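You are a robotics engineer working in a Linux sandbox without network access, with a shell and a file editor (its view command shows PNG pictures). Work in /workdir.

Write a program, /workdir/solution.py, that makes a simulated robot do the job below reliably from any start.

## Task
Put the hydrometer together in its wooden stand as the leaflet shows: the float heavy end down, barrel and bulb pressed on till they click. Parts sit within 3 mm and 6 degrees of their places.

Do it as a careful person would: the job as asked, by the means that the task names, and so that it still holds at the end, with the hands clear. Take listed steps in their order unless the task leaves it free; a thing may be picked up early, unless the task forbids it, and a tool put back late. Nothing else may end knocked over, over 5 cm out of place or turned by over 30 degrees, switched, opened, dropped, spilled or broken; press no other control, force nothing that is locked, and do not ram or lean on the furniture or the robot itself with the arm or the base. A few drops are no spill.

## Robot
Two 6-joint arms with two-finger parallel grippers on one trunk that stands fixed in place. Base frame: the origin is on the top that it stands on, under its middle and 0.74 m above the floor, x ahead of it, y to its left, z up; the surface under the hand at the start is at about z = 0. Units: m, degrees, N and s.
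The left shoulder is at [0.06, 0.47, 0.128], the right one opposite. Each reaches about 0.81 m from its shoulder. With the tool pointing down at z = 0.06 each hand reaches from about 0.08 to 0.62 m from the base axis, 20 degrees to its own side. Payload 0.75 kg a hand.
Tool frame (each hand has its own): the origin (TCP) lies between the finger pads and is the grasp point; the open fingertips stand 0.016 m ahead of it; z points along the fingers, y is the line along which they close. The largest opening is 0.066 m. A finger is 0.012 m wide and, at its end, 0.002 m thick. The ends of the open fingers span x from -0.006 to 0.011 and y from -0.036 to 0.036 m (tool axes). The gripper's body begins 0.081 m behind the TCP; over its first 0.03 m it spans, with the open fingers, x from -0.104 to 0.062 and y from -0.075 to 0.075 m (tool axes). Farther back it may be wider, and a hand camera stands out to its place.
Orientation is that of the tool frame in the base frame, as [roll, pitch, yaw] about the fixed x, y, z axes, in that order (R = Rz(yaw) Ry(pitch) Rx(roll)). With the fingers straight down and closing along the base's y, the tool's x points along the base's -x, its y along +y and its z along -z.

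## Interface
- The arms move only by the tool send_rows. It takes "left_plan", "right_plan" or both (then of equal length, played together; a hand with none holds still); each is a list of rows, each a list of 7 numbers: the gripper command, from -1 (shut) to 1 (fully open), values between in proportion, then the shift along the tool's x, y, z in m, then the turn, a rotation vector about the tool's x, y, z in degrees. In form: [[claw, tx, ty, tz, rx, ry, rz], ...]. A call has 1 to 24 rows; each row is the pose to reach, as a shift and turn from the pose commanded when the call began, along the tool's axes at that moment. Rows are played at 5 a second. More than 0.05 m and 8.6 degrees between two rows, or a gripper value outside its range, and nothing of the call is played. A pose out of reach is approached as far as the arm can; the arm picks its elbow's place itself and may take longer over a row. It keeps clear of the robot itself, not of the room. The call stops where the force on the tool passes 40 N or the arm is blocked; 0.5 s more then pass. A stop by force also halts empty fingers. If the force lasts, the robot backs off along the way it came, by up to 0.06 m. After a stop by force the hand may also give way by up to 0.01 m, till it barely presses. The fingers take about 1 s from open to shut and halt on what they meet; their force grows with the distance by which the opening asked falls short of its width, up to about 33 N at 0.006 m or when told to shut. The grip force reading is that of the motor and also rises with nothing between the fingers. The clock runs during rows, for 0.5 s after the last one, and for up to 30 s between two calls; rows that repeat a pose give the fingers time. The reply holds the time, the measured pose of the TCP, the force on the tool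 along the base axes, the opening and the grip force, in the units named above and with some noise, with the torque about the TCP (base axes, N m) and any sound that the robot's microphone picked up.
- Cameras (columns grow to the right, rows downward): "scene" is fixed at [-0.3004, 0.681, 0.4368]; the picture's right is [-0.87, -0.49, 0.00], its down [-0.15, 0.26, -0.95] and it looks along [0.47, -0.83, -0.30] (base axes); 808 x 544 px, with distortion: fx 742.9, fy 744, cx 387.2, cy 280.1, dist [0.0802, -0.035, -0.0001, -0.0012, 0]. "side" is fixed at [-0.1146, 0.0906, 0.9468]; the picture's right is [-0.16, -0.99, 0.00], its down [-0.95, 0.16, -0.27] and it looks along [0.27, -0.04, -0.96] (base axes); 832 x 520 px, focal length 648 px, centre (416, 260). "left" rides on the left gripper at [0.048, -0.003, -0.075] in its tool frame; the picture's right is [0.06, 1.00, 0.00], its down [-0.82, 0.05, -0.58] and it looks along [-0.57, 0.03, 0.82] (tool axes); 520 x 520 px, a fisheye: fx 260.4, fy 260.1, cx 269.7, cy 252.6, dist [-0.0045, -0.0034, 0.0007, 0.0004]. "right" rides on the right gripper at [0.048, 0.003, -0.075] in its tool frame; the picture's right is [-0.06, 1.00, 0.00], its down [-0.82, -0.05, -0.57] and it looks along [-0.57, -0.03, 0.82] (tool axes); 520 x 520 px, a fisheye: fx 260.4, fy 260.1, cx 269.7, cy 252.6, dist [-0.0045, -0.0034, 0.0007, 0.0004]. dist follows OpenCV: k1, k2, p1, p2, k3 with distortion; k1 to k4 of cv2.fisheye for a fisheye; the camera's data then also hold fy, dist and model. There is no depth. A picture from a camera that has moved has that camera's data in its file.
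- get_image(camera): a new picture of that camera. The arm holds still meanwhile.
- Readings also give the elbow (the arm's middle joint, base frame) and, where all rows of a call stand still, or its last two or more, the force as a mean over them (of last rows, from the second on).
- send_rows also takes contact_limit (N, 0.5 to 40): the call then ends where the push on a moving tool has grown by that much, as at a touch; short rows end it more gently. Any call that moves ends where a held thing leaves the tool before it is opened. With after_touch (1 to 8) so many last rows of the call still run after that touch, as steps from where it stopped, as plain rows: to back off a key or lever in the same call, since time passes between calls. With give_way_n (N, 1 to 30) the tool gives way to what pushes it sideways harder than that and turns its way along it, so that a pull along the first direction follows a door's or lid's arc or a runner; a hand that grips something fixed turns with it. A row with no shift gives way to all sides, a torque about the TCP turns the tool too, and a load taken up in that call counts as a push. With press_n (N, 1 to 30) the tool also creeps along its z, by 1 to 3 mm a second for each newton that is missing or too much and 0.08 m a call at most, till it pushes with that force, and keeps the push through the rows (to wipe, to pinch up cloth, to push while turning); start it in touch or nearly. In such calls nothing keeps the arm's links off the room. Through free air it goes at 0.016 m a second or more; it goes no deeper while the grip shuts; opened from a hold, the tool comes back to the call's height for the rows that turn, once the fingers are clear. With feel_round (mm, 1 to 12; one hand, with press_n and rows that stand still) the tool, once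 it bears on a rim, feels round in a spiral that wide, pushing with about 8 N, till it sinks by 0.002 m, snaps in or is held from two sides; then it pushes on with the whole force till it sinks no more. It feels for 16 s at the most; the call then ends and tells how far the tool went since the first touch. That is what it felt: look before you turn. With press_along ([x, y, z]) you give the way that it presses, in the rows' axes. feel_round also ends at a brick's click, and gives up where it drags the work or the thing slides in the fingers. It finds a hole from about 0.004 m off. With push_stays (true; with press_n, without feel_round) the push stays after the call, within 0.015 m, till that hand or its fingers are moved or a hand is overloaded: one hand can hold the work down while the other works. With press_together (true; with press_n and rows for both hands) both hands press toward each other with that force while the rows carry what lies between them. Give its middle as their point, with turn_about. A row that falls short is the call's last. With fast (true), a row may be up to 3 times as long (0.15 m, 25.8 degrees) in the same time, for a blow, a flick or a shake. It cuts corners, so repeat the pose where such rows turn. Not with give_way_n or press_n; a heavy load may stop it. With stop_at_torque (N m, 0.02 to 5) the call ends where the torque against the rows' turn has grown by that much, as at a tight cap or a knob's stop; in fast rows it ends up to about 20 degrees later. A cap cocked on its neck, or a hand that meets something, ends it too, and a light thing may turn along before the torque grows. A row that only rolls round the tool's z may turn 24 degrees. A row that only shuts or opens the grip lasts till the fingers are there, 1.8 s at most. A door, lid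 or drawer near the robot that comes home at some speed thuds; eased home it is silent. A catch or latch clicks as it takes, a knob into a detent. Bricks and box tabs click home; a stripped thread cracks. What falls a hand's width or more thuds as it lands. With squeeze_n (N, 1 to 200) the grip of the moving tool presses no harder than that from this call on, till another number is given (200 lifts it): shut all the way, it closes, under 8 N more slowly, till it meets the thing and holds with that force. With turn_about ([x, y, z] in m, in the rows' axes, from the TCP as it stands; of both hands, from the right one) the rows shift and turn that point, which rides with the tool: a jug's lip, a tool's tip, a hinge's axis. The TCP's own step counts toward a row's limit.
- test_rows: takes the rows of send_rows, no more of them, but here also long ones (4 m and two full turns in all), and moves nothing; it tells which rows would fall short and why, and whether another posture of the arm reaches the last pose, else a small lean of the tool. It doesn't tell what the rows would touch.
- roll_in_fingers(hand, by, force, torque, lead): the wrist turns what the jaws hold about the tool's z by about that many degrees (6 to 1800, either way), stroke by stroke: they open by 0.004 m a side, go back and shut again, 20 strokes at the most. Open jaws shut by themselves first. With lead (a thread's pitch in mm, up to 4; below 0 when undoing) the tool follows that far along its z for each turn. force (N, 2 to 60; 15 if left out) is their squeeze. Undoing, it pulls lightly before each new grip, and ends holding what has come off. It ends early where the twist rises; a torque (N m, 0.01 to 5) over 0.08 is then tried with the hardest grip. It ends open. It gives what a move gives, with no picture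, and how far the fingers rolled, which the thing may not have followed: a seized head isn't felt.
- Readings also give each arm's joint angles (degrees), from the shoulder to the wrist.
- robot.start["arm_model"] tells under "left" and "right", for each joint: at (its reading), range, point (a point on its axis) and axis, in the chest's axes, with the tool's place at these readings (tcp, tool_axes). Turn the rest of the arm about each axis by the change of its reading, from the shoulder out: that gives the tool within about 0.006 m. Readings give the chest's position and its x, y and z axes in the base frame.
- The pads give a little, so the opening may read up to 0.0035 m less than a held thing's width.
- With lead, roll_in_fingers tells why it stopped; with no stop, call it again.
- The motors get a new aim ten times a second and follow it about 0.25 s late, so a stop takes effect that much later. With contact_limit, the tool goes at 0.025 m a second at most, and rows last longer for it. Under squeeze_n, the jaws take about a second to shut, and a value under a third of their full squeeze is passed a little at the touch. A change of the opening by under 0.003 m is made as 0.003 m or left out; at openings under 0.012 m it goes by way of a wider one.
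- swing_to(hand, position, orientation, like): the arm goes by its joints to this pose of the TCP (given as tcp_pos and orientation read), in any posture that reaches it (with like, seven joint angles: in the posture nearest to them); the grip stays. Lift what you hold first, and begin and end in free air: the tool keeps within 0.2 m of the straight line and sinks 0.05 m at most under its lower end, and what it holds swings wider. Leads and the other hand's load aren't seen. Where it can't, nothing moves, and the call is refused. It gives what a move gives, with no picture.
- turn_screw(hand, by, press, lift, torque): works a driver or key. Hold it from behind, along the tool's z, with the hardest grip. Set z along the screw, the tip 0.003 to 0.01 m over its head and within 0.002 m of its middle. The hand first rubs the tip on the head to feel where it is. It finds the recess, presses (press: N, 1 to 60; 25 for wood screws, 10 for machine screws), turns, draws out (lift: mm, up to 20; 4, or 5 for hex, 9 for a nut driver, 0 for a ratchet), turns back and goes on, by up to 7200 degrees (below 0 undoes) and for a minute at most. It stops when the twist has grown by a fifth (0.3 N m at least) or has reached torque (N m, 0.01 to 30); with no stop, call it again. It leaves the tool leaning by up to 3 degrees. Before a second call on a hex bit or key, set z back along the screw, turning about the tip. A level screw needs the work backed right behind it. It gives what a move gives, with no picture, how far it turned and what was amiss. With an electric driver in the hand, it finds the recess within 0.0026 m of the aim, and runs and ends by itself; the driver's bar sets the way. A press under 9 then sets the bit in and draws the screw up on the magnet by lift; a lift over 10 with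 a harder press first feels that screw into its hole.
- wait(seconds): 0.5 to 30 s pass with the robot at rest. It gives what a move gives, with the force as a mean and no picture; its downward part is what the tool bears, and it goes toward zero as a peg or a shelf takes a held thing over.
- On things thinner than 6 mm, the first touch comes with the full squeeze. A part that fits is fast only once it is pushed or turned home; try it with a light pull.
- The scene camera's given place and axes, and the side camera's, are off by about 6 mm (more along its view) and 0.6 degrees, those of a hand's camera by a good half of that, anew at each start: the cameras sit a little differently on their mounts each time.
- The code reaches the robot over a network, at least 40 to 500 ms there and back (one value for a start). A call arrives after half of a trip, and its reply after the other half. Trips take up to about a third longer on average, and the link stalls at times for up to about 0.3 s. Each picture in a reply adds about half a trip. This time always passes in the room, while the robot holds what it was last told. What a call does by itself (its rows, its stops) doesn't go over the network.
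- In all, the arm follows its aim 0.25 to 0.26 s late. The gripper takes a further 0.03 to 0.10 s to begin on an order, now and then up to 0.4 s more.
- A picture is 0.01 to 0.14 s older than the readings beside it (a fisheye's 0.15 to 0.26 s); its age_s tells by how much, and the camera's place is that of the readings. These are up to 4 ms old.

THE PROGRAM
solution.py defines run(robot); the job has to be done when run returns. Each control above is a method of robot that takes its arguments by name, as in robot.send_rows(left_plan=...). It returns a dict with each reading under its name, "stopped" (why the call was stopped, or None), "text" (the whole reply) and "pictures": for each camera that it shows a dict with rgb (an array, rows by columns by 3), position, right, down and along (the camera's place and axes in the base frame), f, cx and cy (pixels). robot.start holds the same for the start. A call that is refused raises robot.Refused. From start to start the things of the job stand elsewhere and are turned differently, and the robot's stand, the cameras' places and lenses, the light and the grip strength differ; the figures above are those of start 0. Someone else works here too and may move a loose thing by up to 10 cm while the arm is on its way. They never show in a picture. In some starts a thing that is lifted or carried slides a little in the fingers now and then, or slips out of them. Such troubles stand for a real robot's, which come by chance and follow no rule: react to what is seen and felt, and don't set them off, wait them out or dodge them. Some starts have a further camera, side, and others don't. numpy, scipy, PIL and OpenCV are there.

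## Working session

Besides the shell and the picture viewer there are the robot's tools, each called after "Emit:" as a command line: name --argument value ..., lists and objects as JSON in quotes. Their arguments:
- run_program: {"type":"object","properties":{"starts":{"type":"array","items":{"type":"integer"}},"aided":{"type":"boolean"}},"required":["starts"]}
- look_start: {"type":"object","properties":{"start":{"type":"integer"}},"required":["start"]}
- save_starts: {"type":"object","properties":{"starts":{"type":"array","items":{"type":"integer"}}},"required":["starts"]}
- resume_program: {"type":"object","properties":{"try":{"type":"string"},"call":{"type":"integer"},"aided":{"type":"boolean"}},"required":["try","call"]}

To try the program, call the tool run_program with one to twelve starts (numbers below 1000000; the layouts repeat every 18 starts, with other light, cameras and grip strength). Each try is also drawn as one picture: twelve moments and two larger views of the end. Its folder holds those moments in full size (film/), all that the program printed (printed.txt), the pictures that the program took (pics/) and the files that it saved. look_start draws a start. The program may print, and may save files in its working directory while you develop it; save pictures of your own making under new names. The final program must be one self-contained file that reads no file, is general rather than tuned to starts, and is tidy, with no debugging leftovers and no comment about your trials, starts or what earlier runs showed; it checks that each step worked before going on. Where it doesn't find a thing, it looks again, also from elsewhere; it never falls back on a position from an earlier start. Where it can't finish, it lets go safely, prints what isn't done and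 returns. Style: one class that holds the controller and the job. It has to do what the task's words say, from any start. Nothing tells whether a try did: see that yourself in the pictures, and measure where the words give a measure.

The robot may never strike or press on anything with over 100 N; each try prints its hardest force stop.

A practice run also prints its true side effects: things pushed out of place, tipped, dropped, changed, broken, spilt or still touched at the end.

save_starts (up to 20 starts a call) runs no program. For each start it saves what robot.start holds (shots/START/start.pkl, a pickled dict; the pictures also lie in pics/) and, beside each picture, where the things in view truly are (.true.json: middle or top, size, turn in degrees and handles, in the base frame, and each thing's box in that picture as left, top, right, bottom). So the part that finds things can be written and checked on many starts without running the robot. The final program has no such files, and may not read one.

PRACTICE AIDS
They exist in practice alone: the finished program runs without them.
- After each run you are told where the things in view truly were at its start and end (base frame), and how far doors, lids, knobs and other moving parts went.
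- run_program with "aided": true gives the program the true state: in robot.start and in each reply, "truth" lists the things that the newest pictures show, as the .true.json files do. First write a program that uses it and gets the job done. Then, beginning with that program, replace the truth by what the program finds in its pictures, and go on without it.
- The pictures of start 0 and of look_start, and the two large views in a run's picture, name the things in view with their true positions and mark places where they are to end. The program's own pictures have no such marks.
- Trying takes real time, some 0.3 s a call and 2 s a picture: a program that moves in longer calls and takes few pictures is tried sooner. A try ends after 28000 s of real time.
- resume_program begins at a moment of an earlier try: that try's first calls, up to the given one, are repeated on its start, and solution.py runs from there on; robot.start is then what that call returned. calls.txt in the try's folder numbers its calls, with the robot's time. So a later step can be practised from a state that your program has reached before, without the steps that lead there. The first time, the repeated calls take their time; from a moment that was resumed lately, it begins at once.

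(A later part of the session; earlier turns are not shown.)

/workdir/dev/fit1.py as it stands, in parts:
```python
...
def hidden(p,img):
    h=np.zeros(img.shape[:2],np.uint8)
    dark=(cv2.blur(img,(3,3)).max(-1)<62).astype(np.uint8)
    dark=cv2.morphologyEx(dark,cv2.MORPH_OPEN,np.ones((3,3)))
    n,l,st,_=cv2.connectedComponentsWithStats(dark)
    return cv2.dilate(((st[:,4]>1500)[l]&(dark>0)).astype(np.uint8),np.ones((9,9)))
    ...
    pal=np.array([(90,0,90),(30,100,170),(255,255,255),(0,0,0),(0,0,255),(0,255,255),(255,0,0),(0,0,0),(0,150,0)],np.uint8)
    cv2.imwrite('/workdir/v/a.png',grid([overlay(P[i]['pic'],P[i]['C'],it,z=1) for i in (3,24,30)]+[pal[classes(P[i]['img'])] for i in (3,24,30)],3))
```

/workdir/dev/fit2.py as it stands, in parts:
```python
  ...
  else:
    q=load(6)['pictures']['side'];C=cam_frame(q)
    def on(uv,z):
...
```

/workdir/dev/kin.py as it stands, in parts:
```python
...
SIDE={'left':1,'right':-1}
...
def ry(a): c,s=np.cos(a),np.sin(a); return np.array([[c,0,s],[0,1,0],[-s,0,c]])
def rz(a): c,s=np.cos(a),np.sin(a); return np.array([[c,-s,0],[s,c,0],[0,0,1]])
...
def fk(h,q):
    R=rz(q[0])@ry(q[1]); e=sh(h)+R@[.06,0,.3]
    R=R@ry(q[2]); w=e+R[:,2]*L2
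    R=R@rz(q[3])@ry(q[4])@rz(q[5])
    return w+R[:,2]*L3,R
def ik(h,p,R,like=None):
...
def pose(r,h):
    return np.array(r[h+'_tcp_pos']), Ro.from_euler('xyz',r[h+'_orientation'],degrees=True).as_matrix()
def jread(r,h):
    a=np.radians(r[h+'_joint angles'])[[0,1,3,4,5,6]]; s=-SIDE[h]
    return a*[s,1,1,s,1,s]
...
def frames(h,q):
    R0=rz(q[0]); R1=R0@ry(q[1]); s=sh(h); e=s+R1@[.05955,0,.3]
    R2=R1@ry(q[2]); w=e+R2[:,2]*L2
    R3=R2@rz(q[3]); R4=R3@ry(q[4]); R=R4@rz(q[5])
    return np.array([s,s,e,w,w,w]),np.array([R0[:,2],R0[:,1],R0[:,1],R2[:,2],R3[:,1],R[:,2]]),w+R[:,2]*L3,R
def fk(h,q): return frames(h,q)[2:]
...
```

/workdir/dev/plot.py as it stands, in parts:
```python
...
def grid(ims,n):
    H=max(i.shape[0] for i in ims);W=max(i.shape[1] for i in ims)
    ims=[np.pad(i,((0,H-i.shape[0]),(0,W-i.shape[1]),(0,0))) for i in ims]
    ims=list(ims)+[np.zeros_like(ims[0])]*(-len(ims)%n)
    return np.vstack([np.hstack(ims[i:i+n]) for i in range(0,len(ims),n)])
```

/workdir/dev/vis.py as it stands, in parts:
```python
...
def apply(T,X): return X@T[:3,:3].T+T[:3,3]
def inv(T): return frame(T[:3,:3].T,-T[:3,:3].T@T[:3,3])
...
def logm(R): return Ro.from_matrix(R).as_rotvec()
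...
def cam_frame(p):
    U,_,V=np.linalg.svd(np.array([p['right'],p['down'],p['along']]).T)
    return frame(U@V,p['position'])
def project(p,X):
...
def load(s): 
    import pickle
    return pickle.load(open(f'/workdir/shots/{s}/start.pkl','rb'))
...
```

```bash
cd /workdir/dev; cat > kid2.py <<'E'
from vis import *; from kin import *; import pickle
np.set_printoptions(precision=2,suppress=True,linewidth=220)
out=pickle.load(open('/tmp/kid.pkl','rb'))
def torque(h,q):
    o,a,p,R=frames(h,q); e=o[2]; w=o[3]
    ms=[(.8,(o[1]+e)/2,1),(.75,(e+w)/2,2),(.9,w+R[:,2]*.08-R[:,0]*.012,5)]
    return np.array([sum(np.cross(c-o[j],[0,0,-9.81*m])@a[j] for m,c,l in ms if l>=j) for j in range(6)])
def cols(h,q,c,names):
    o,a,p,R=frames(h,q); J=np.vstack([np.cross(a,c-o).T,a.T]); I=np.eye(3); z=np.zeros(3)
    rot=lambda a,o:np.r_[np.cross(a,c-o),a]; d=np.radians(1)
    R0=rz(q[0]);R1=R0@ry(q[1]);R2=R1@ry(q[2]);R3=R2@rz(q[3]);R4=R3@ry(q[4])
    C=dict(off=J.T*d,base=[np.r_[e,z]/1000 for e in I],tilt=[rot(e,o[0])*d for e in I[:2]],
      len=[np.r_[v,z]/1000 for v in (R1[:,2],R2[:,2],R[:,2])],
      comp=(J*torque(h,q)).T[1:5]*d,
      mount=[np.r_[e,z]/1000 for e in R.T[:2]]+[rot(e,p)*d for e in R.T[:2]],
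      gain=(J*q).T*.01,
      sin=np.r_[(J*np.sin(q)).T,(J*np.cos(q)).T]*d,
      twist=[rot(R0[:,0],o[0])*d,rot(R1[:,2],o[2])*d,rot(R1[:,0],o[2])*d,rot(R3[:,0],o[3])*d],
      lat=[np.r_[v,z]/1000 for v in (R0[:,1],R0[:,0],R3[:,0],R3[:,1],R4[:,0],R4[:,1])])
    return np.concatenate([C[n] for n in names]).T
for names in (['off'],['off','comp'],['off','base'],['off','len'],['off','base','tilt'],['off','comp','mount'],['off','base','comp'],['off','len','comp'],['off','gain'],['off','base','tilt','len','comp','mount'],['off','base','tilt','len','comp','mount','twist','lat']):
    print(names)
    for (ri,h),rows in out.items():
        A=[];b=[];W=[]
        for q,dq,qc,T,cov in rows:
            p,R=fk(h,q); c=T[:3,3]; e=np.r_[c-p,logm(T[:3,:3]@R.T)]
            A.append(cols(h,q,(c+p)/2,names)); b.append(e)
            arm=T[:3,:3]@[-.048,0,.075]; G=np.eye(6); G[:3,3:]=np.cross(np.eye(3),arm).T
            W.append(np.linalg.cholesky(np.linalg.inv(G@cov@G.T+np.diag([.0002**2]*3+[.0005**2]*3))).T)
        A,b,W=map(np.array,(A,b,W)); n=A.shape[2]
        x=np.linalg.lstsq(np.r_[(W@A).reshape(-1,n),np.eye(n)*.1],np.r_[(W@b[...,None]).ravel(),np.zeros(n)],rcond=None)[0]; r=b-A@x
        print('  ',ri,h[0],'chi %.2f'%np.sqrt(((W@r[...,None])**2).mean()),np.sqrt((r**2).mean(0))*[1000,1000,1000,57,57,57],x.round(1) if n<20 else '')
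E
python kid2.py
```

```text
['off']
   0 l chi 2.78 [1.85 1.26 0.7  0.15 0.44 0.08] [ 0.6  0.1 -0.8  0.2  2.2  3.1]
   0 r chi 2.41 [0.73 0.55 0.89 0.16 0.19 0.05] [-0.2 -0.7  0.4  1.2 -0.7 -3. ]
   1 l chi 2.64 [1.24 1.41 0.64 0.14 0.24 0.13] [ 0.2  0.5 -1.   0.8  1.7  2.5]
['off', 'comp']
   0 l chi 2.66 [1.66 1.25 0.44 0.15 0.38 0.08] [ 0.6  0.4 -1.8  0.2  2.3  3.1 -0.   0.3 -0.2 -0. ]
   0 r chi 2.09 [0.69 0.54 0.66 0.14 0.23 0.06] [-0.2 -1.   2.3  1.3 -0.8 -3.   0.  -0.5  0.7  0.7]
   1 l chi 2.41 [1.05 1.33 0.5  0.13 0.2  0.13] [ 0.3  0.8 -2.6  0.8  1.8  2.6 -0.   0.4 -0.1 -0. ]
['off', 'base']
   0 l chi 1.53 [0.79 0.67 0.4  0.13 0.21 0.07] [ 0.  -0.2  0.1  0.1  1.8  2.6  6.  -0.1  2. ]
   0 r chi 1.92 [0.97 0.49 0.72 0.14 0.27 0.06] [-0.6 -0.3  0.1  1.1 -0.9 -3.3 -3.9 -1.1  2.1]
   1 l chi 1.26 [0.42 0.61 0.48 0.11 0.14 0.07] [-0.2  0.2  0.1  0.7  1.1  2.2  4.5 -0.5  3.6]
['off', 'len']
   0 l chi 2.41 [1.47 1.13 0.45 0.12 0.35 0.08] [ 0.7 -0.1 -0.3  0.2  2.   3.2  0.7  1.7 -0.6]
   0 r chi 2.30 [0.72 0.54 0.79 0.15 0.2  0.06] [-0.2 -0.5  0.2  1.2 -0.8 -3.   0.3 -1.3 -0.9]
   1 l chi 2.02 [0.94 1.18 0.41 0.11 0.18 0.09] [ 0.3  0.2 -0.3  0.8  1.4  2.6  1.4  1.6 -0.6]
['off', 'base', 'tilt']
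   0 l chi 1.34 [0.57 0.65 0.52 0.13 0.15 0.06] [-0.  -0.  -0.   0.2  1.8  2.6  5.8 -0.   2.6 -0.1  0.3]
   0 r chi 1.49 [0.58 0.5  0.68 0.12 0.17 0.06] [-0.6 -0.7  0.1  0.9 -0.9 -3.3 -4.5 -0.8  2.4 -0.3  0.6]
   1 l chi 1.20 [0.37 0.59 0.56 0.1  0.12 0.07] [-0.2 -0.1  0.1  0.7  1.1  2.2  4.7 -0.5  3.5  0.3  0.2]
['off', 'comp', 'mount']
   0 l chi 2.31 [1.33 1.06 0.45 0.14 0.3  0.07] [ 0.6  0.4 -2.6  0.2  2.3  3.1 -0.   0.5  0.1 -0.3  0.4  0.9  0.  -0.1]
   0 r chi 1.42 [0.75 0.44 0.68 0.1  0.2  0.05] [-0.2 -1.   1.   1.2 -0.8 -3.   0.  -0.2  0.3  0.3  0.1  0.4 -0.1  0. ]
   1 l chi 2.18 [0.95 1.1  0.55 0.12 0.17 0.11] [ 0.2  0.6 -2.3  0.8  1.7  2.6 -0.   0.4  0.   0.   0.1  0.9  0.1  0. ]
['off', 'base', 'comp']
   0 l chi 1.47 [0.7  0.66 0.39 0.13 0.19 0.07] [ 0.  -0.1 -0.4  0.   1.9  2.6  6.2  0.   1.8 -0.   0.1  0.2  0.1]
   0 r chi 1.86 [0.92 0.48 0.69 0.13 0.27 0.06] [-0.5 -0.4  1.   1.2 -0.9 -3.3 -3.4 -0.7  1.6  0.  -0.2  0.4  0.4]
   1 l chi 1.19 [0.41 0.62 0.49 0.1  0.13 0.07] [-0.2  0.2 -0.3  0.7  1.2  2.2  4.6 -0.5  3.4 -0.   0.1  0.3  0.1]
['off', 'len', 'comp']
   0 l chi 2.37 [1.44 1.16 0.41 0.12 0.34 0.08] [ 0.7  0.1  0.3  0.2  1.9  3.2  0.6  1.5 -1.4 -0.  -0.1 -0.3 -0.3]
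   0 r chi 2.09 [0.68 0.55 0.65 0.14 0.22 0.06] [-0.2 -1.   2.5  1.3 -0.8 -3.   0.3  0.1  0.2  0.  -0.5  0.7  0.7]
   1 l chi 1.99 [0.84 1.16 0.43 0.1  0.17 0.09] [ 0.3  0.6 -0.2  0.8  1.3  2.6  1.3  1.1 -1.4 -0.  -0.  -0.3 -0.3]
['off', 'gain']
   0 l chi 2.53 [1.59 1.16 0.54 0.15 0.36 0.08] [ 0.7  0.2 -1.4  0.2  2.2  3.1 -0.   0.2  0.6 -0.1  0.2  0. ]
   0 r chi 2.14 [0.6  0.5  0.69 0.17 0.2  0.06] [-0.7 -0.8  0.3  1.2 -0.7 -3.   0.7  0.5  0.2 -0.1 -0.   0.1]
   1 l chi 2.26 [0.99 1.33 0.43 0.13 0.19 0.12] [ 0.5  0.6 -1.6  0.8  1.8  2.6  0.3  0.1  0.6  0.3  0.1  0.1]
['off', 'base', 'tilt', 'len', 'comp', 'mount']
   0 l chi 0.98 [0.46 0.51 0.4  0.09 0.11 0.05] 
   0 r chi 1.03 [0.52 0.38 0.54 0.09 0.15 0.05] 
   1 l chi 1.04 [0.34 0.47 0.48 0.06 0.1  0.07] 
['off', 'base', 'tilt', 'len', 'comp', 'mount', 'twist', 'lat']
   0 l chi 0.94 [0.47 0.53 0.36 0.1  0.11 0.05] 
   0 r chi 0.95 [0.53 0.35 0.52 0.09 0.14 0.05] 
   1 l chi 0.92 [0.35 0.41 0.38 0.06 0.09 0.07] 
```

```bash
cd /workdir
cd dev; cat > /tmp/t.py <<'E'
import sys; sys.path.insert(0,'/workdir/dev')
from vis import *; from plot import *
ims=[]
X,Y=np.meshgrid(np.linspace(.8,-.5,260),np.linspace(.8,-.8,320),indexing='ij')
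for s in range(18):
    im=np.zeros(X.shape+(3,),np.uint8)
    for k,c in ((s+18,'scene'),(s,'scene'),(s+18,'side'),(s,'side')):
        p=load(k)['pictures'][c]; Xc=apply(inv(cam_frame(p)),np.stack([X,Y,0*X],-1)); u=project(p,Xc).astype(np.float32)
        a=cv2.remap(p['rgb'][:,:,::-1].copy(),u[...,0],u[...,1],1); m=(a.sum(-1)>0)&(Xc[...,2]>.1); im[m]=a[m]
    im=(255*(im/255.)**.7).astype(np.uint8)
    for y in (-.6,.6): cv2.line(im,(int((.8-y)*200),0),(int((.8-y)*200),260),(255,0,255))
    for x in (-.25,.6): cv2.line(im,(0,int((.8-x)*200)),(320,int((.8-x)*200)),(255,0,255))
    cv2.putText(im,str(s),(3,15),0,.6,(0,255,255),2); ims.append(im)
cv2.imwrite('/workdir/v/a.png',grid(ims,5))
E
python /tmp/t.py
```

```text
(no output)
```

View /workdir/v/a.png

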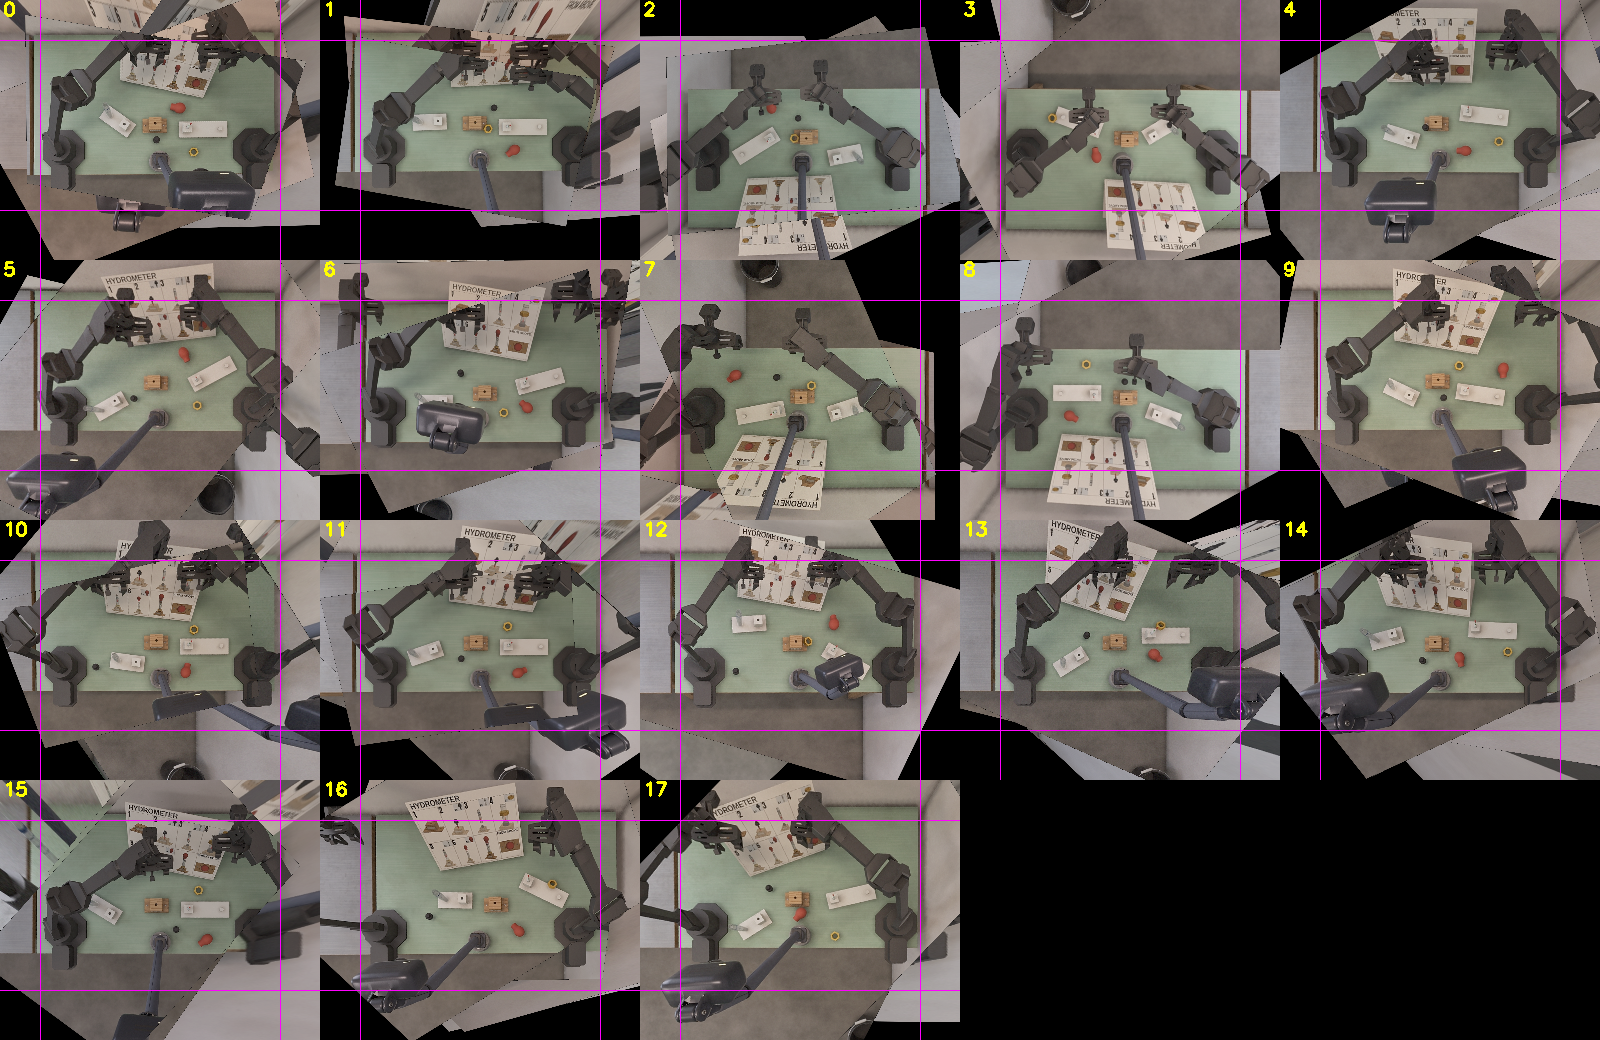

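```bash
cd /workdir/dev; cat > /tmp/t.py <<'E'
import sys; sys.path.insert(0,'/workdir/dev')
from vis import *; from kin import *; import pickle
np.set_printoptions(precision=3,suppress=True,linewidth=220)
def MOUNT(h):
    s=SIDE[h]; return cam_frame(dict(right=[.0598*s,.9982,0],down=[-.8165,.049*s,-.5752],along=[-.5742,.0343*s,.818],position=[.048,-.003*s,-.075]))
P=pickle.load(open('/workdir/runs/008_start0/pics.pkl','rb'))
for p in P[29:35]+P[71:77]:
    h=p['cam'];r=p['r']; T=cam_frame(p['pic'])@inv(MOUNT(h)); q=jread(r,h)
    print(np.array(r[h+'_tcp_pos'])*1000,r[h+'_orientation'],T[:3,3]*1000,fk(h,q)[0]*1000,np.degrees(ik(h,T[:3,3],T[:3,:3],q)-q))
E1=[];E2=[]
for p in P:
    if p['cam'] in SIDE:
        h=p['cam'];r=p['r']; T=cam_frame(p['pic'])@inv(MOUNT(h)); q=jread(r,h)
        E1.append(np.r_[T[:3,3]-r[h+'_tcp_pos'],fk(h,q)[0]-r[h+'_tcp_pos']]*1000)
print(np.mean(E1,0),np.std(E1,0))
E1=[]
for s in range(36):
  r=load(s)
  for h in SIDE:
    T=cam_frame(r['pictures'][h])@inv(MOUNT(h)); q=jread(r,h);E1.append(np.r_[T[:3,3]-r[h+'_tcp_pos'],fk(h,q)[0]-r[h+'_tcp_pos']]*1000)
print(np.mean(E1,0),np.std(E1,0))
print(P[29]['r']['text']); print(r['text']); print(r.keys())
E
python /tmp/t.py
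```

```text
[328.6  10.7 220.5] [179.7, 0.3, 88.1] [327.996  10.648 220.115] [328.534  11.076 219.973] [-0.053 -0.779  1.513 -0.06  -0.878 -0.083]
[328.7  10.7 220.4] [179.7, 0.3, 88.1] [328.105  10.648 220.115] [328.589  10.981 220.441] [-0.043 -0.672  1.401 -0.059 -0.774 -0.082]
[328.8  10.7 220.3] [179.7, 0.3, 88.1] [328.212  10.649 219.915] [328.726  10.748 219.981] [-0.034 -0.866  1.729 -0.058 -0.909 -0.079]
[328.9  10.7 220.2] [179.7, 0.3, 88.1] [328.31   10.549 219.815] [328.726  10.748 219.981] [-0.028 -0.669  1.361 -0.064 -0.735 -0.084]
[328.8  10.9 219.9] [179.7, 0.3, 88.1] [328.415  10.559 219.608] [328.726  10.748 219.981] [-0.019 -0.735  1.537 -0.062 -0.836 -0.081]
[328.9  10.8 219.7] [179.7, 0.3, 88.1] [328.733  10.381 219.595] [328.862  10.515 219.52 ] [ 0.002  0.112 -0.24  -0.062  0.112 -0.098]Traceback (most recent call last):
  File "/tmp/t.py", line 9, in <module>
    print(np.array(r[h+'_tcp_pos'])*1000,r[h+'_orientation'],T[:3,3]*1000,fk(h,q)[0]*1000,np.degrees(ik(h,T[:3,3],T[:3,:3],q)-q))
                                                                                                     ~~~~~~~~~~~~~~~~~~~~~~~~^~
TypeError: unsupported operand type(s) for -: 'NoneType' and 'float'
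```

```bash
cd /workdir/dev; cat > /tmp/t.py <<'E'
import sys; sys.path.insert(0,'/workdir/dev')
from vis import *; from plot import *; import pickle
Q=pickle.load(open('/workdir/runs/008_start6/pics.pkl','rb'))
P=pickle.load(open('/workdir/runs/008_start0/pics.pkl','rb'))
g=lambda a:(255*(a[:,:,::-1]/255.)**.6).astype(np.uint8)
ims=[g(p['pic']['rgb']) for p in (P[35],P[77],Q[35])]
a=[cv2.resize(g(P[i]['pic']['rgb']),None,fx=.95,fy=.95) for i in (36,78)]
cv2.imwrite('/workdir/v/a.png',np.vstack([grid(ims,3)[:,:1536],grid(a,2)[:,:1536]]))
print(P[35]['r']['left_tcp_pos'],P[35]['r']['left_orientation'],P[35]['pic']['position'])
E
python /tmp/t.py
```

```text
[0.3289, 0.0108, 0.2197] [179.7, 0.3, 88.1] [ 0.3132 -0.412   0.3438]
```

View /workdir/v/a.png

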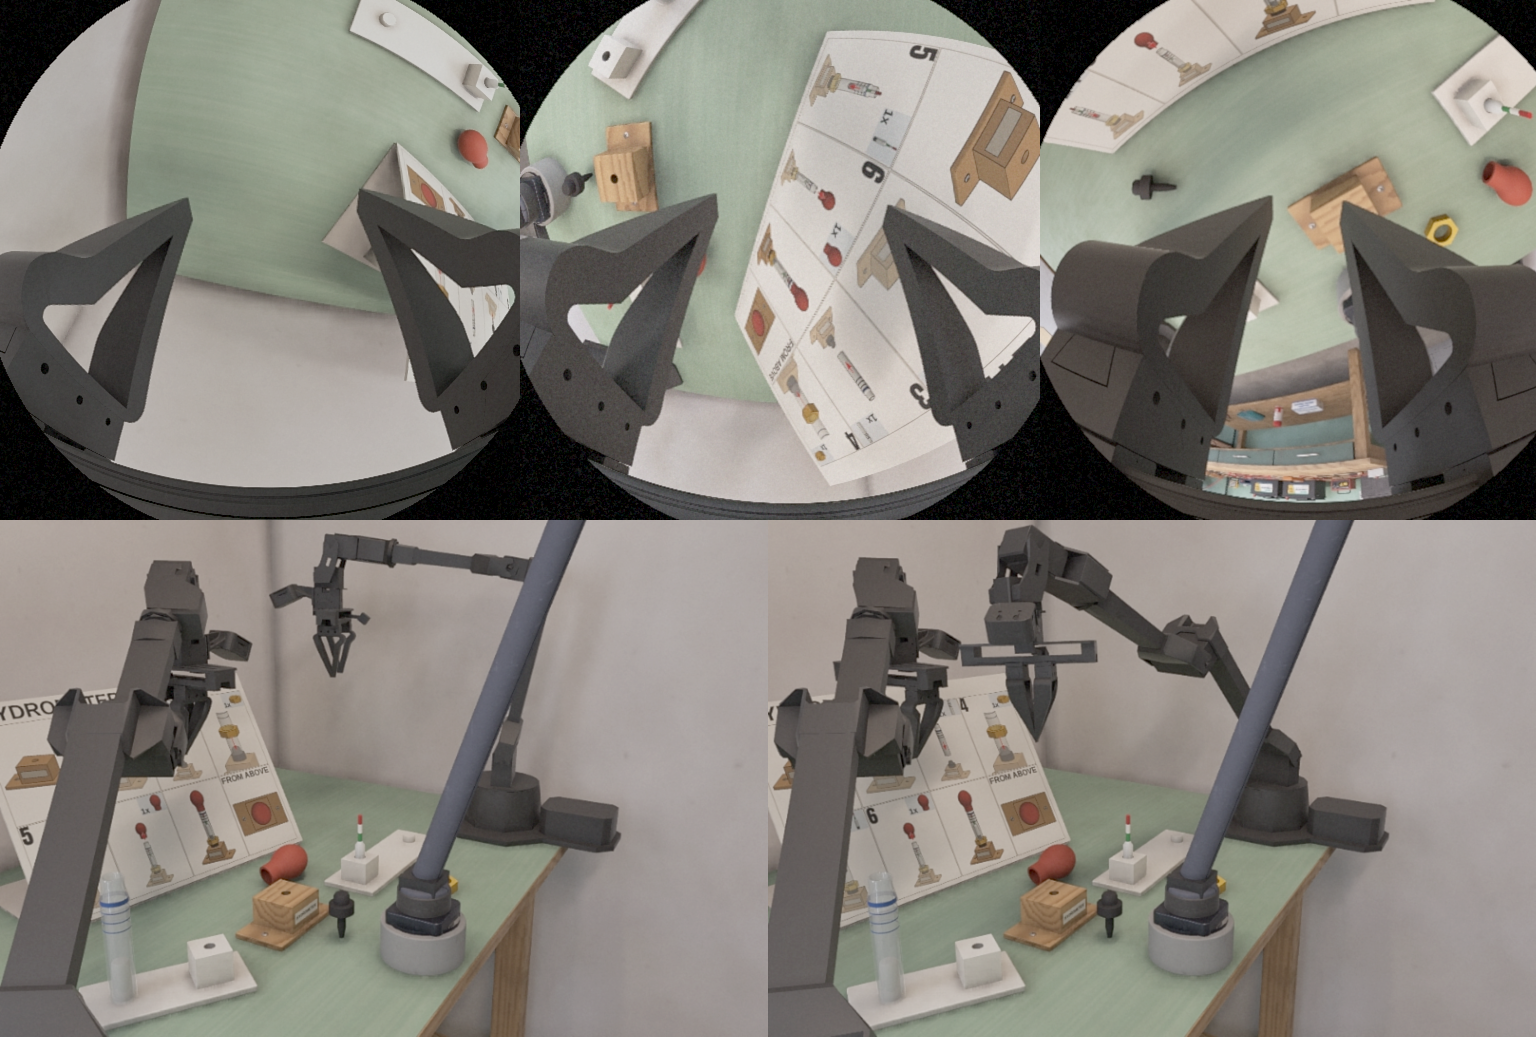

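```bash
mkdir -p /workdir/src; cd /workdir/src; cat > a_geometry.py <<'E'
"""Assembles the hydrometer in its stand: nozzle, barrel, collar, float, bulb.

The hand cameras are the only source of places. Outlines of simple models are fitted to each picture, and one
Kalman filter holds the poses of all things together with the errors of the arms and of the camera mounts.
Lengths are in metres and angles in radians, except in the shape tables, which are in millimetres.
"""
from types import SimpleNamespace as Record

import cv2
import numpy as np
from scipy.spatial.transform import Rotation

MM, DEG = 1e-3, np.pi / 180
X, Y, Z = 0, 1, 2


# ---------------------------------------------------------------- rigid frames (all take stacks of frames)

def frame(rotation, place=(0, 0, 0)):
    rotation, place = np.asarray(rotation), np.asarray(place)
    result = np.zeros(np.broadcast_shapes(rotation.shape[:-2], place.shape[:-1]) + (4, 4))
    result[..., :3, :3], result[..., :3, 3], result[..., 3, 3] = rotation, place, 1
    return result


def shift(x, y, z):
    return frame(np.eye(3), np.stack(np.broadcast_arrays(x, y, z), -1))


def turn(axis, angle):
    result = np.tile(np.eye(4), np.shape(angle) + (1, 1))
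    i, j = (axis + 1) % 3, (axis + 2) % 3
    result[..., i, i] = result[..., j, j] = np.cos(angle)
    result[..., j, i], result[..., i, j] = np.sin(angle), -np.sin(angle)
    return result


def twist(step):
    """The frame reached by a shift and a rotation vector."""
    step = np.array(step, float)
    rotation = Rotation.from_rotvec(step[..., 3:].reshape(-1, 3)).as_matrix()
    return frame(rotation.reshape(step.shape[:-1] + (3, 3)), step[..., :3])


def untwist(pose):
    rotation = Rotation.from_matrix(pose[..., :3, :3].reshape(-1, 3, 3)).as_rotvec()
    return np.concatenate([pose[..., :3, 3], rotation.reshape(pose.shape[:-2] + (3,))], -1)


def inverse(pose):
    back = pose[..., :3, :3].swapaxes(-1, -2)
    return frame(back, -(back @ pose[..., :3, 3:])[..., 0])


def apply(pose, points):
    return points @ pose[..., :3, :3].swapaxes(-1, -2) + pose[..., None, :3, 3]


def length(vectors):
    return np.sqrt((vectors * vectors).sum(-1))


def unit(vectors):
    return vectors / (length(vectors)[..., None] + 1e-12)


def spread(*sizes):
    """Six sizes of a small motion, from three in millimetres and three in degrees."""
    return np.array(sizes) * [MM, MM, MM, DEG, DEG, DEG]


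def pointing(azimuth, lean):
    """Tool axes with the fingers leaning from straight down toward an azimuth, the camera on the low side."""
    return turn(Z, azimuth) @ turn(Y, np.pi - lean)


# ---------------------------------------------------------------- the arms

SIDE = {'left': 1, 'right': -1}
UPPER_ARM, ELBOW_OFFSET, FOREARM, HAND = .3, .05955, .3, .1998
OPENING = .066
STIFFNESS = np.array([43, 265, 227, 10.4, 37, 10.4])
FRICTION = np.array([.15, .6, .4, .25, .25, .15]) * DEG
OFFSET, PLAY, BASE, LINKS, MOUNT = slice(0, 6), slice(6, 12), slice(12, 18), slice(18, 21), slice(21, 27)
ARM_DOUBT = np.r_[np.array([1, 1, 1, 2, 2.5, 3.5]) * DEG, np.array([.08, .08, .1, .15, .15, .15]) * DEG,
                  spread(5, 4, 4, .4, .4, 0), np.ones(3) * MM, spread(3.5, 3.5, 3.5, .25, .25, .25)]
NO_ERROR = np.zeros(len(ARM_DOUBT))


def joint_frames(hand, angles, error=NO_ERROR):
    """Frames of the waist, shoulder, elbow, forearm roll, wrist pitch and tool."""
    q = np.moveaxis(angles + error[..., OFFSET] + error[..., PLAY], -1, 0)
    upper, fore, last = np.moveaxis(error[..., LINKS], -1, 0)
    waist = shift(.06, .47 * SIDE[hand], .128) @ twist(error[..., BASE]) @ turn(Z, q[0])
    shoulder = waist @ turn(Y, q[1])
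    elbow = shoulder @ shift(ELBOW_OFFSET, 0, UPPER_ARM + upper) @ turn(Y, q[2])
    roll = elbow @ shift(0, 0, FOREARM + fore) @ turn(Z, q[3])
    pitch = roll @ turn(Y, q[4])
    return waist, shoulder, elbow, roll, pitch, pitch @ turn(Z, q[5]) @ shift(0, 0, HAND + last)


def tool_frame(hand, angles, error=NO_ERROR):
    return joint_frames(hand, angles, error)[-1]


def jacobian(hand, angles):
    """Motion of the tool, in base axes, for a turn of each joint."""
    frames = joint_frames(hand, angles)
    axes = np.array([pose[:3, axis] for pose, axis in zip(frames, (Z, Y, Y, Z, Y, Z))])
    levers = frames[-1][:3, 3] - np.array([pose[:3, 3] for pose in frames])
    return np.c_[np.cross(axes, levers), axes].T


def ideal_angles(hand, tool):
    wrist = tool[..., :3, 3] - HAND * tool[..., :3, Z] - [.06, .47 * SIDE[hand], .128]
    upper, crook = np.hypot(UPPER_ARM, ELBOW_OFFSET), np.arctan2(ELBOW_OFFSET, UPPER_ARM)
    bend = np.arccos(np.clip((length(wrist) ** 2 - upper ** 2 - FOREARM ** 2) / (2 * upper * FOREARM), -1, 1))
    waist = np.arctan2(wrist[..., Y], wrist[..., X])
    shoulder = (np.arctan2(length(wrist[..., :2]), wrist[..., Z]) - crook
                - np.arctan2(FOREARM * np.sin(bend), upper + FOREARM * np.cos(bend)))
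    rest = turn(Y, -shoulder - bend - crook) @ turn(Z, -waist) @ tool
    return np.stack([waist, shoulder, bend + crook, np.arctan2(rest[..., 1, 2], rest[..., 0, 2]),
                     np.arccos(np.clip(rest[..., 2, 2], -1, 1)), np.arctan2(rest[..., 2, 1], -rest[..., 2, 0])], -1)


def joint_room(hand, angles):
    """How far the joint nearest to the end of its useful range is from it."""
    q = angles * [-SIDE[hand], 1, 1, 1, 1, 1]
    low, high = np.array([[-25, -60, 22, -150, 15, -170], [75.5, 68, 165, 150, 123, 170]]) * DEG
    return np.minimum(q - low, high - q).min(-1)


def camera_mount(hand):
    side = SIDE[hand]
    return camera_frame(dict(right=[.0598 * side, .9982, 0], down=[-.8165, .049 * side, -.5752],
                             along=[-.5742, .0343 * side, .818], position=[.048, -.003 * side, -.075]))


def along(start, end, count):
    return np.linspace(start, end, count) * MM


def finger_balls(opening):
    """Balls (x, y, z, radius) on the skin of both fingers, in tool axes."""
    cuts = np.array([[-1.5, 8.5, 2, 16.5], [-4.5, 10, 5.5, 8], [-7.5, 11.5, 9, 0], [-12, 14, 14, -12],
                     [-16, 17, 20, -25], [-22, 30, 30, -40], [-28, 38, 42, -55], [-32, 40, 44, -70]]) * MM
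    return np.array([(x, side * (opening / 2 + y), z, 1.5 * MM) for low, high, thick, z in cuts
                     for x in (low, (low + high) / 2, high) for y in (0, thick) for side in (-1, 1)])


HAND_BALLS = np.concatenate([
    along((-22, -68, -94, 20), (-22, 68, -94, 20), 7), along((15, -68, -94, 20), (15, 68, -94, 20), 7),
    along((50, 0, -80, 22), (45, 0, -105, 22), 2), along((0, 0, -130, 48), (0, 0, -215, 48), 4),
    along((-55, 0, -140, 35), (-100, 0, -125, 40), 3)])
FOREARM_BALLS = along((0, 0, -10, 50), (0, 0, 290, 42), 8)
UPPER_ARM_BALLS = along((0, 0, 150, 42), (0, 0, 300, 48), 3)
FINGER_OUTLINE = np.array([[16.62, 19.6, -25], [7.91, 2.12, 17.27], [8.33, .17, 16.36], [-1.46, .01, 16.05],
                           [-21.12, 5.41, -39]]) * MM
E
cat > b_shapes.py <<'E'


# ---------------------------------------------------------------- shapes of the things

OTHER, TABLE, WOOD, WHITE, DARK, RED, YELLOW, BLUE, GLASS, GREEN, PLAIN = range(11)
AROUND = np.arange(36) * 10 * DEG


def circle(radius, x=0):
    return np.c_[np.cos(AROUND) * radius + x, np.sin(AROUND) * radius]


def polygon(corners, x=0):
    corners = np.array(corners, float)
    steps = np.arange(0, 1, len(corners) / len(AROUND))[:len(AROUND) // len(corners), None]
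    return np.concatenate([a + (b - a) * steps for a, b in zip(corners, np.roll(corners, -1, 0))]) + [x, 0]


def loft(*rings):
    """A closed surface through rings (outline, height, paint up to the next ring): up the outside, then inward."""
    points, paints = [], []
    for (outline, height, paint), (next_outline, next_height, _) in zip(rings, rings[1:]):
        a, b = np.c_[outline, np.full(len(AROUND), height)], np.c_[next_outline, np.full(len(AROUND), next_height)]
        count = int(length(b - a).min() // 16) + 1
        points += list(np.linspace(a, b, count + 1)[:-1])
        paints += [paint] * count
    return Record(points=np.array(points + [b]) * MM, paints=np.array(paints))


def lathe(*profile, x=0):
    return loft(*[(circle(radius, x), height, paint) for radius, height, paint in profile])


def block(width, depth, low, high, paint, x=0, hole=0):
    """Only the top has a dependable colour; the sides may be lit or in shade."""
    edge = polygon(np.array([(1, -1), (1, 1), (-1, 1), (-1, -1)]) * (width / 2, depth / 2), x)
    rings = [(edge, low, PLAIN), (edge, high, paint), (np.roll(circle(hole, x), 4, 0), high, PLAIN)]
    return loft(*rings, *[(circle(0, x), high - .01, PLAIN)] * bool(hole))


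def box(width, depth, low, high, x=0, y=0):
    return Record(pose=shift(x * MM, y * MM, (low + high) / 2 * MM), round=False,
                  half=np.array([width, depth, high - low]) / 2 * MM)


def drum(radius, low, high, x=0, y=0):
    return Record(pose=shift(x * MM, y * MM, (low + high) / 2 * MM), round=True,
                  half=np.array([radius, (high - low) / 2]) * MM)


def placed(pose, solids):
    return [Record(pose=pose @ solid.pose, round=solid.round, half=solid.half) for solid in solids]


def distance(solids, points):
    """Signed distance of points from the nearest of the solids."""
    nearest = np.full(points.shape[:-1], np.inf, np.float32)
    for solid in solids:
        back = inverse(solid.pose).astype(np.float32)
        x, y, z = np.abs(back[:3, :3] @ points.reshape(-1, 3).T.astype(np.float32) + back[:3, 3:])
        beyond = np.array([np.hypot(x, y), z] if solid.round else [x, y, z]) - solid.half[:, None].astype(np.float32)
        away = np.sqrt((np.maximum(beyond, 0) ** 2).sum(0)) + np.minimum(beyond.max(0), 0)
        nearest = np.minimum(nearest, away.reshape(nearest.shape))
    return nearest


HEXAGON = polygon(circle(21)[::6])
BALL = [(25 * np.cos(a), 47 + 25 * np.sin(a), RED) for a in np.arange(-40, 91, 10) * DEG]
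SHEET_SLOPE = 54 * DEG
SHEET = block(420, 325, -2, 0, WHITE)
SHEET_POSE = turn(X, SHEET_SLOPE) @ shift(0, .1625, 0)
MODELS = {
    'stand': Record(paint=WOOD, meshes=[block(120, 70, 0, 8, WOOD), block(60, 60, 8, 45, WOOD, hole=5.85)],
                    solids=[box(120, 70, 0, 8), box(60, 60, 0, 45)]),
    'short rack': Record(paint=WHITE, solids=[box(170, 80, 0, 8), box(40, 40, 0, 45, 45), drum(10, 0, 50, -45)],
                         meshes=[block(170, 80, 0, 8, WHITE), block(40, 40, 8, 45, WHITE, 45, 5.8)]),
    'long rack': Record(paint=WHITE, solids=[box(240, 80, 0, 8), box(40, 40, 0, 41, -85), drum(12, 0, 22, 80)],
                        meshes=[block(240, 80, 0, 8, WHITE), block(40, 40, 8, 40.5, WHITE, -85, 8)]),
    'leaflet': Record(paint=WHITE, solids=placed(SHEET_POSE, [box(440, 345, -40, 8)]) + [box(430, 90, 0, 170, y=165)],
                      meshes=[Record(points=apply(SHEET_POSE, SHEET.points), paints=SHEET.paints)]),
    'nozzle': Record(paint=DARK, solids=[drum(5.5, 0, 35), drum(16, 35, 47), drum(10, 47, 59)], meshes=[lathe(
        (0, 0, DARK), (3, 0, DARK), (5.5, 15, DARK), (5.5, 35, DARK), (16, 35, DARK), (16, 47, DARK), (10, 47, DARK),
        (10, 59, DARK), (0, 59, DARK))]),
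    'barrel': Record(paint=BLUE, solids=[drum(13.5, 0, 135)], meshes=[lathe(
        (0, 0, GLASS), (13.5, 0, GLASS), (13.5, 100, BLUE), (13.5, 104, GLASS), (13.5, 119, GLASS), (11, 119, GLASS),
        (11, 135, GLASS), (0, 135, GLASS))]),
    'collar': Record(paint=YELLOW, solids=[drum(20, 0, 14)], meshes=[loft(
        (circle(14), 0, YELLOW), (HEXAGON, 0, YELLOW), (HEXAGON, 14, YELLOW), (circle(14), 14, YELLOW),
        (circle(14), 0, YELLOW))]),
    'float': Record(paint=RED, solids=[drum(7, 0, 52), drum(3, 52, 95)], meshes=[lathe(
        (0, 0, PLAIN), (7, 4, PLAIN), (7, 48, PLAIN), (3, 53, GREEN), (3, 67, PLAIN), (3, 81, RED), (3, 95, RED),
        (0, 95, RED))]),
    'bulb': Record(paint=RED, solids=[drum(14, 0, 25), drum(23, 25, 70)], meshes=[lathe(
        (0, 0, RED), (14, 0, RED), (14, 18, RED), *BALL)]),
}
FIXTURES = ('stand', 'short rack', 'long rack', 'leaflet')
PARTS = ('nozzle', 'barrel', 'collar', 'float', 'bulb')
MAST = ([drum(50, 0, 55), drum(45, 0, 105), box(240, 300, 540, 800, -130)]
        + placed(shift(0, 0, .09) @ turn(Y, -14 * DEG), [drum(26, 0, 560)]))
ARM_FEET = [solid for y in (470, -470) for solid in (drum(112, 0, 25, 60, y), drum(62, 0, 170, 60, y),
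                                                     box(130, 100, 0, 70, -75, y))]
ROOM = [box(3000, 3000, -200, 0), box(3000, 200, 0, 2000, y=700), box(3000, 200, 0, 2000, y=-700),
        box(200, 3000, 0, 2000, x=740), box(200, 3000, 0, 2000, x=-420)]
WORKPLACE = np.array([[-.08, -.46], [.46, .46]])
E
cat > c_vision.py <<'E'


# ---------------------------------------------------------------- pictures

TABLE_COLOUR = np.array([103., 120., 106.])
CONTRAST = np.zeros((PLAIN + 1, 3), np.float32)
CONTRAST[[WOOD, WHITE, DARK, RED, YELLOW, BLUE, GLASS, GREEN]] = [
    (1, -.5, -.2), (.5, -.4, .5), (-.2, -.4, -.2), (1, -1, 0), (.6, 0, -.6), (-.7, -.3, 1), (0, -1, 1), (-.6, .2, -.4)]
UNSEEN = 255


def camera_frame(picture):
    left, _, right = np.linalg.svd(np.array([picture['right'], picture['down'], picture['along']]).T)
    return frame(left @ right, picture['position'])


def lens_radius(picture, angle):
    square = np.minimum(angle * angle, 2)
    k = picture['dist']
    return angle * (1 + square * (k[0] + square * (k[1] + square * (k[2] + square * k[3]))))


def project(picture, points):
    radius = length(points[..., :2]) + 1e-12
    scale = lens_radius(picture, np.arctan2(radius, points[..., Z])) / radius
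    return points[..., :2] * scale[..., None] * (picture['f'], picture['fy']) + (picture['cx'], picture['cy'])


def sight_lines(picture, pixels):
    flat = (pixels - np.array([picture['cx'], picture['cy']])) / (picture['f'], picture['fy'])
    angle = radius = length(flat)[..., None] + 1e-9
    for _ in range(3):
        angle = angle + radius - lens_radius(picture, angle)
    return np.concatenate([flat / radius * np.sin(angle), np.cos(angle)], -1)


def lookup(labels, pixels):
    column, row = np.moveaxis(np.rint(pixels).astype(int), -1, 0)
    height, width = labels.shape
    inside = (column > 1) & (row > 1) & (column < width - 2) & (row < height - 2)
    return np.where(inside, labels[row * inside, column * inside], UNSEEN)


def paints_of(image):
    """The paint that each pixel shows, in an image balanced to the colour of the table."""
    smooth = cv2.GaussianBlur(image, (0, 0), .9) + 1
    red, blue = np.log(smooth[..., 0] / smooth[..., 1]), np.log(smooth[..., 2] / smooth[..., 1])
    paints = np.full(red.shape, OTHER, np.uint8)
    paints[(red + blue < -.14) & (red < -.04) & (blue > -.3)] = TABLE
    paints[(red + blue >= -.14) & (red > -.09) & (red < .12) & (blue < .1) & (smooth[..., 1] > 85)] = WHITE
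    paints[(red > .14) & (blue < -.22)] = WOOD
    paints[(red > .05) & (blue < -.4 - .7 * red)] = YELLOW
    paints[(red > .55) & (blue > -.4)] = RED
    paints[(blue > .15) & (red < -.1)] = BLUE
    paints[(red < -.4) & (blue < -.15)] = GREEN
    paints[smooth.max(-1) < 52] = DARK
    return paints


def facets(mesh, pose):
    """Corners, centres and visibility of a mesh's facets, in camera axes."""
    this = apply(pose, mesh.points)
    following = np.roll(this, -1, 1)
    centres = (this[:-1] + this[1:] + following[:-1] + following[1:]) / 4
    facing = (np.cross(following[:-1] - this[1:], following[1:] - this[:-1]) * centres).sum(-1) < 0
    return this, following, centres, facing


def drawing(picture, name, pose):
    """Pixel corners, distances and labels of the facets that face the camera."""
    corners, depths, labels = [], [], []
    for mesh in MODELS[name].meshes:
        this, _, centres, facing = facets(mesh, pose)
        facing &= unit(centres)[..., Z] > .3
        a = np.rint(project(picture, this) * 16).astype(np.int32)
        b = np.roll(a, -1, 1)
        corners.append(np.stack([a[:-1], b[:-1], b[1:], a[1:]], 2)[facing])
        beneath = name in FIXTURES and mesh is MODELS[name].meshes[0]
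        depths.append(length(centres)[facing] + beneath)
        labels.append(label(name, mesh.paints[np.nonzero(facing)[0]]))
    return [np.concatenate(column) for column in (corners, depths, labels)]


def label(name, paint):
    return (list(MODELS).index(name) + 1) * 16 + paint


def render(hidden, drawings):
    corners, depths, labels = (np.concatenate(column) for column in zip(*drawings))
    canvas = np.zeros(hidden.shape, np.uint8)
    order = np.argsort(-depths)
    for quad, value in zip(corners[order], labels[order].tolist()):
        cv2.fillConvexPoly(canvas, quad, value, cv2.LINE_8, 4)
    canvas[hidden] = UNSEEN
    return canvas


def edge_points(picture, pose, starts, ends, inner, paints):
    """Points spaced along edges given in camera axes, with the outward normal of each in the picture."""
    span = length(project(picture, ends) - project(picture, starts)) / 3
    counts = np.where(span > .02, np.clip(np.ceil(span), 1, 40), 0).astype(int)
    edge = np.repeat(np.arange(len(counts)), counts)
    share = (np.arange(len(edge)) - np.repeat(np.cumsum(counts) - counts, counts) + .5) / counts[edge]
    points = starts[edge] + (ends - starts)[edge] * share[:, None]
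    pixels = project(picture, points)
    normals = unit(project(picture, points + (ends - starts)[edge] * .01) - pixels)[:, ::-1] * (1, -1)
    inward = project(picture, points + (inner[edge] - points) * .01) - pixels
    normals *= -np.sign((inward * normals).sum(1))[:, None]
    return Record(points=apply(inverse(pose), points), pixels=pixels, normals=normals, paints=paints[edge],
                  weights=np.minimum(span[edge] / counts[edge], 1))


def outline(picture, name, pose):
    """Points on a thing's silhouette and on the borders between its paints."""
    edges = []
    for mesh in MODELS[name].meshes:
        this, following, centres, facing = facets(mesh, pose)
        paints = np.broadcast_to(mesh.paints[:, None], facing.shape)
        shown = np.pad(paints * facing, ((1, 1), (0, 0)))
        for border, starts, ends in ((shown[1:-1] != shown[:-2], this[:-1], following[:-1]),
                                     (shown[1:-1] != shown[2:], this[1:], following[1:]),
                                     (~np.roll(facing, 1, 1), this[:-1], this[1:]),
                                     (~np.roll(facing, -1, 1), following[:-1], following[1:])):
            border = border & facing & (paints != PLAIN)
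            edges.append((starts[border], ends[border], centres[border], paints[border]))
    return edge_points(picture, pose, *(np.concatenate(column) for column in zip(*edges)))


def subset(edges, chosen):
    return Record(**{key: value[chosen] for key, value in vars(edges).items()})


def finger_corners(opening):
    return np.array([(FINGER_OUTLINE + (0, opening / 2, 0)) * (1, side, 1) for side in (-1, 1)])


def finger_outline(picture, pose, opening):
    corners = apply(pose, finger_corners(opening))
    inner = np.repeat(corners[:, [0, 2, 4]].mean(1), 4, 0)
    return edge_points(picture, pose, corners[:, :-1].reshape(-1, 3), corners[:, 1:].reshape(-1, 3), inner,
                       np.full(8, DARK))


def finger_mask(picture, pose, opening):
    height, width = picture['rgb'].shape[:2]
    mask = np.zeros((height, width), np.uint8)
    for corners, far in zip(apply(pose, finger_corners(opening)), (-1000, 1000)):
        line = project(picture, np.linspace(corners[:-1], corners[1:], 8, axis=1).reshape(-1, 3))
        foot = line[-1] + 300 * unit(line[-1] - line[-2])
        shape = np.r_[[(far, line[0, 1] - 8), line[0] - (0, 8)], line[2:], [foot, (far, foot[1])]]
        cv2.fillPoly(mask, [np.rint(shape).astype(np.int32)], 1)
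    mask[int(.86 * height):] = 1
    return cv2.dilate(mask, np.ones((5, 5))) > 0


def find_edges(image, pixels, normals, paints, reach):
    """Offset along each normal of the nearest clear step from the given paint to anything else, and its strength."""
    steps = np.arange(-reach - 2.5, reach + 2.6, .5)
    across = normals[:, None, None, ::-1] * (1, -1) * np.array([-1, 0, 1])[:, None]
    spots = (pixels[:, None, None] + normals[:, None, None] * steps[:, None, None] + across).astype(np.float32)
    spots = spots.reshape(len(pixels), -1, 2)
    colours = cv2.remap(image, spots[..., 0], spots[..., 1], cv2.INTER_LINEAR, borderMode=cv2.BORDER_REPLICATE)
    profile = (colours.reshape(len(pixels), len(steps), 3, 3).mean(2) * CONTRAST[paints][:, None]).sum(-1)
    slope = (profile[:, :-4] + profile[:, 1:-3] - profile[:, 3:-1] - profile[:, 4:]) / 2
    before, at, after, steps = slope[:, :-2], slope[:, 1:-1], slope[:, 2:], steps[3:-3]
    peaks = (at >= before) & (at > after)
    best = np.argmax(peaks * np.minimum(at, 25 + .1 * at) * np.exp(-.5 * (steps / reach) ** 2), 1)
    before, at, after, peaks = (values[np.arange(len(best)), best] for values in (before, at, after, peaks))
    return steps[best] + peaks * .25 * (before - after) / np.minimum(before - 2 * at + after, -1e-6), at * peaks


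def pixel_slopes(picture, pose, points):
    """Pixels of a thing's points, and how they move when the thing moves along and about its own axes."""
    pixels = project(picture, apply(pose, points))
    moved = project(picture, apply(pose @ twist(np.eye(6) * 1e-6), points))
    return pixels, np.moveaxis(moved - pixels, 0, -1) * 1e6
E
```

```text
(no output)
```

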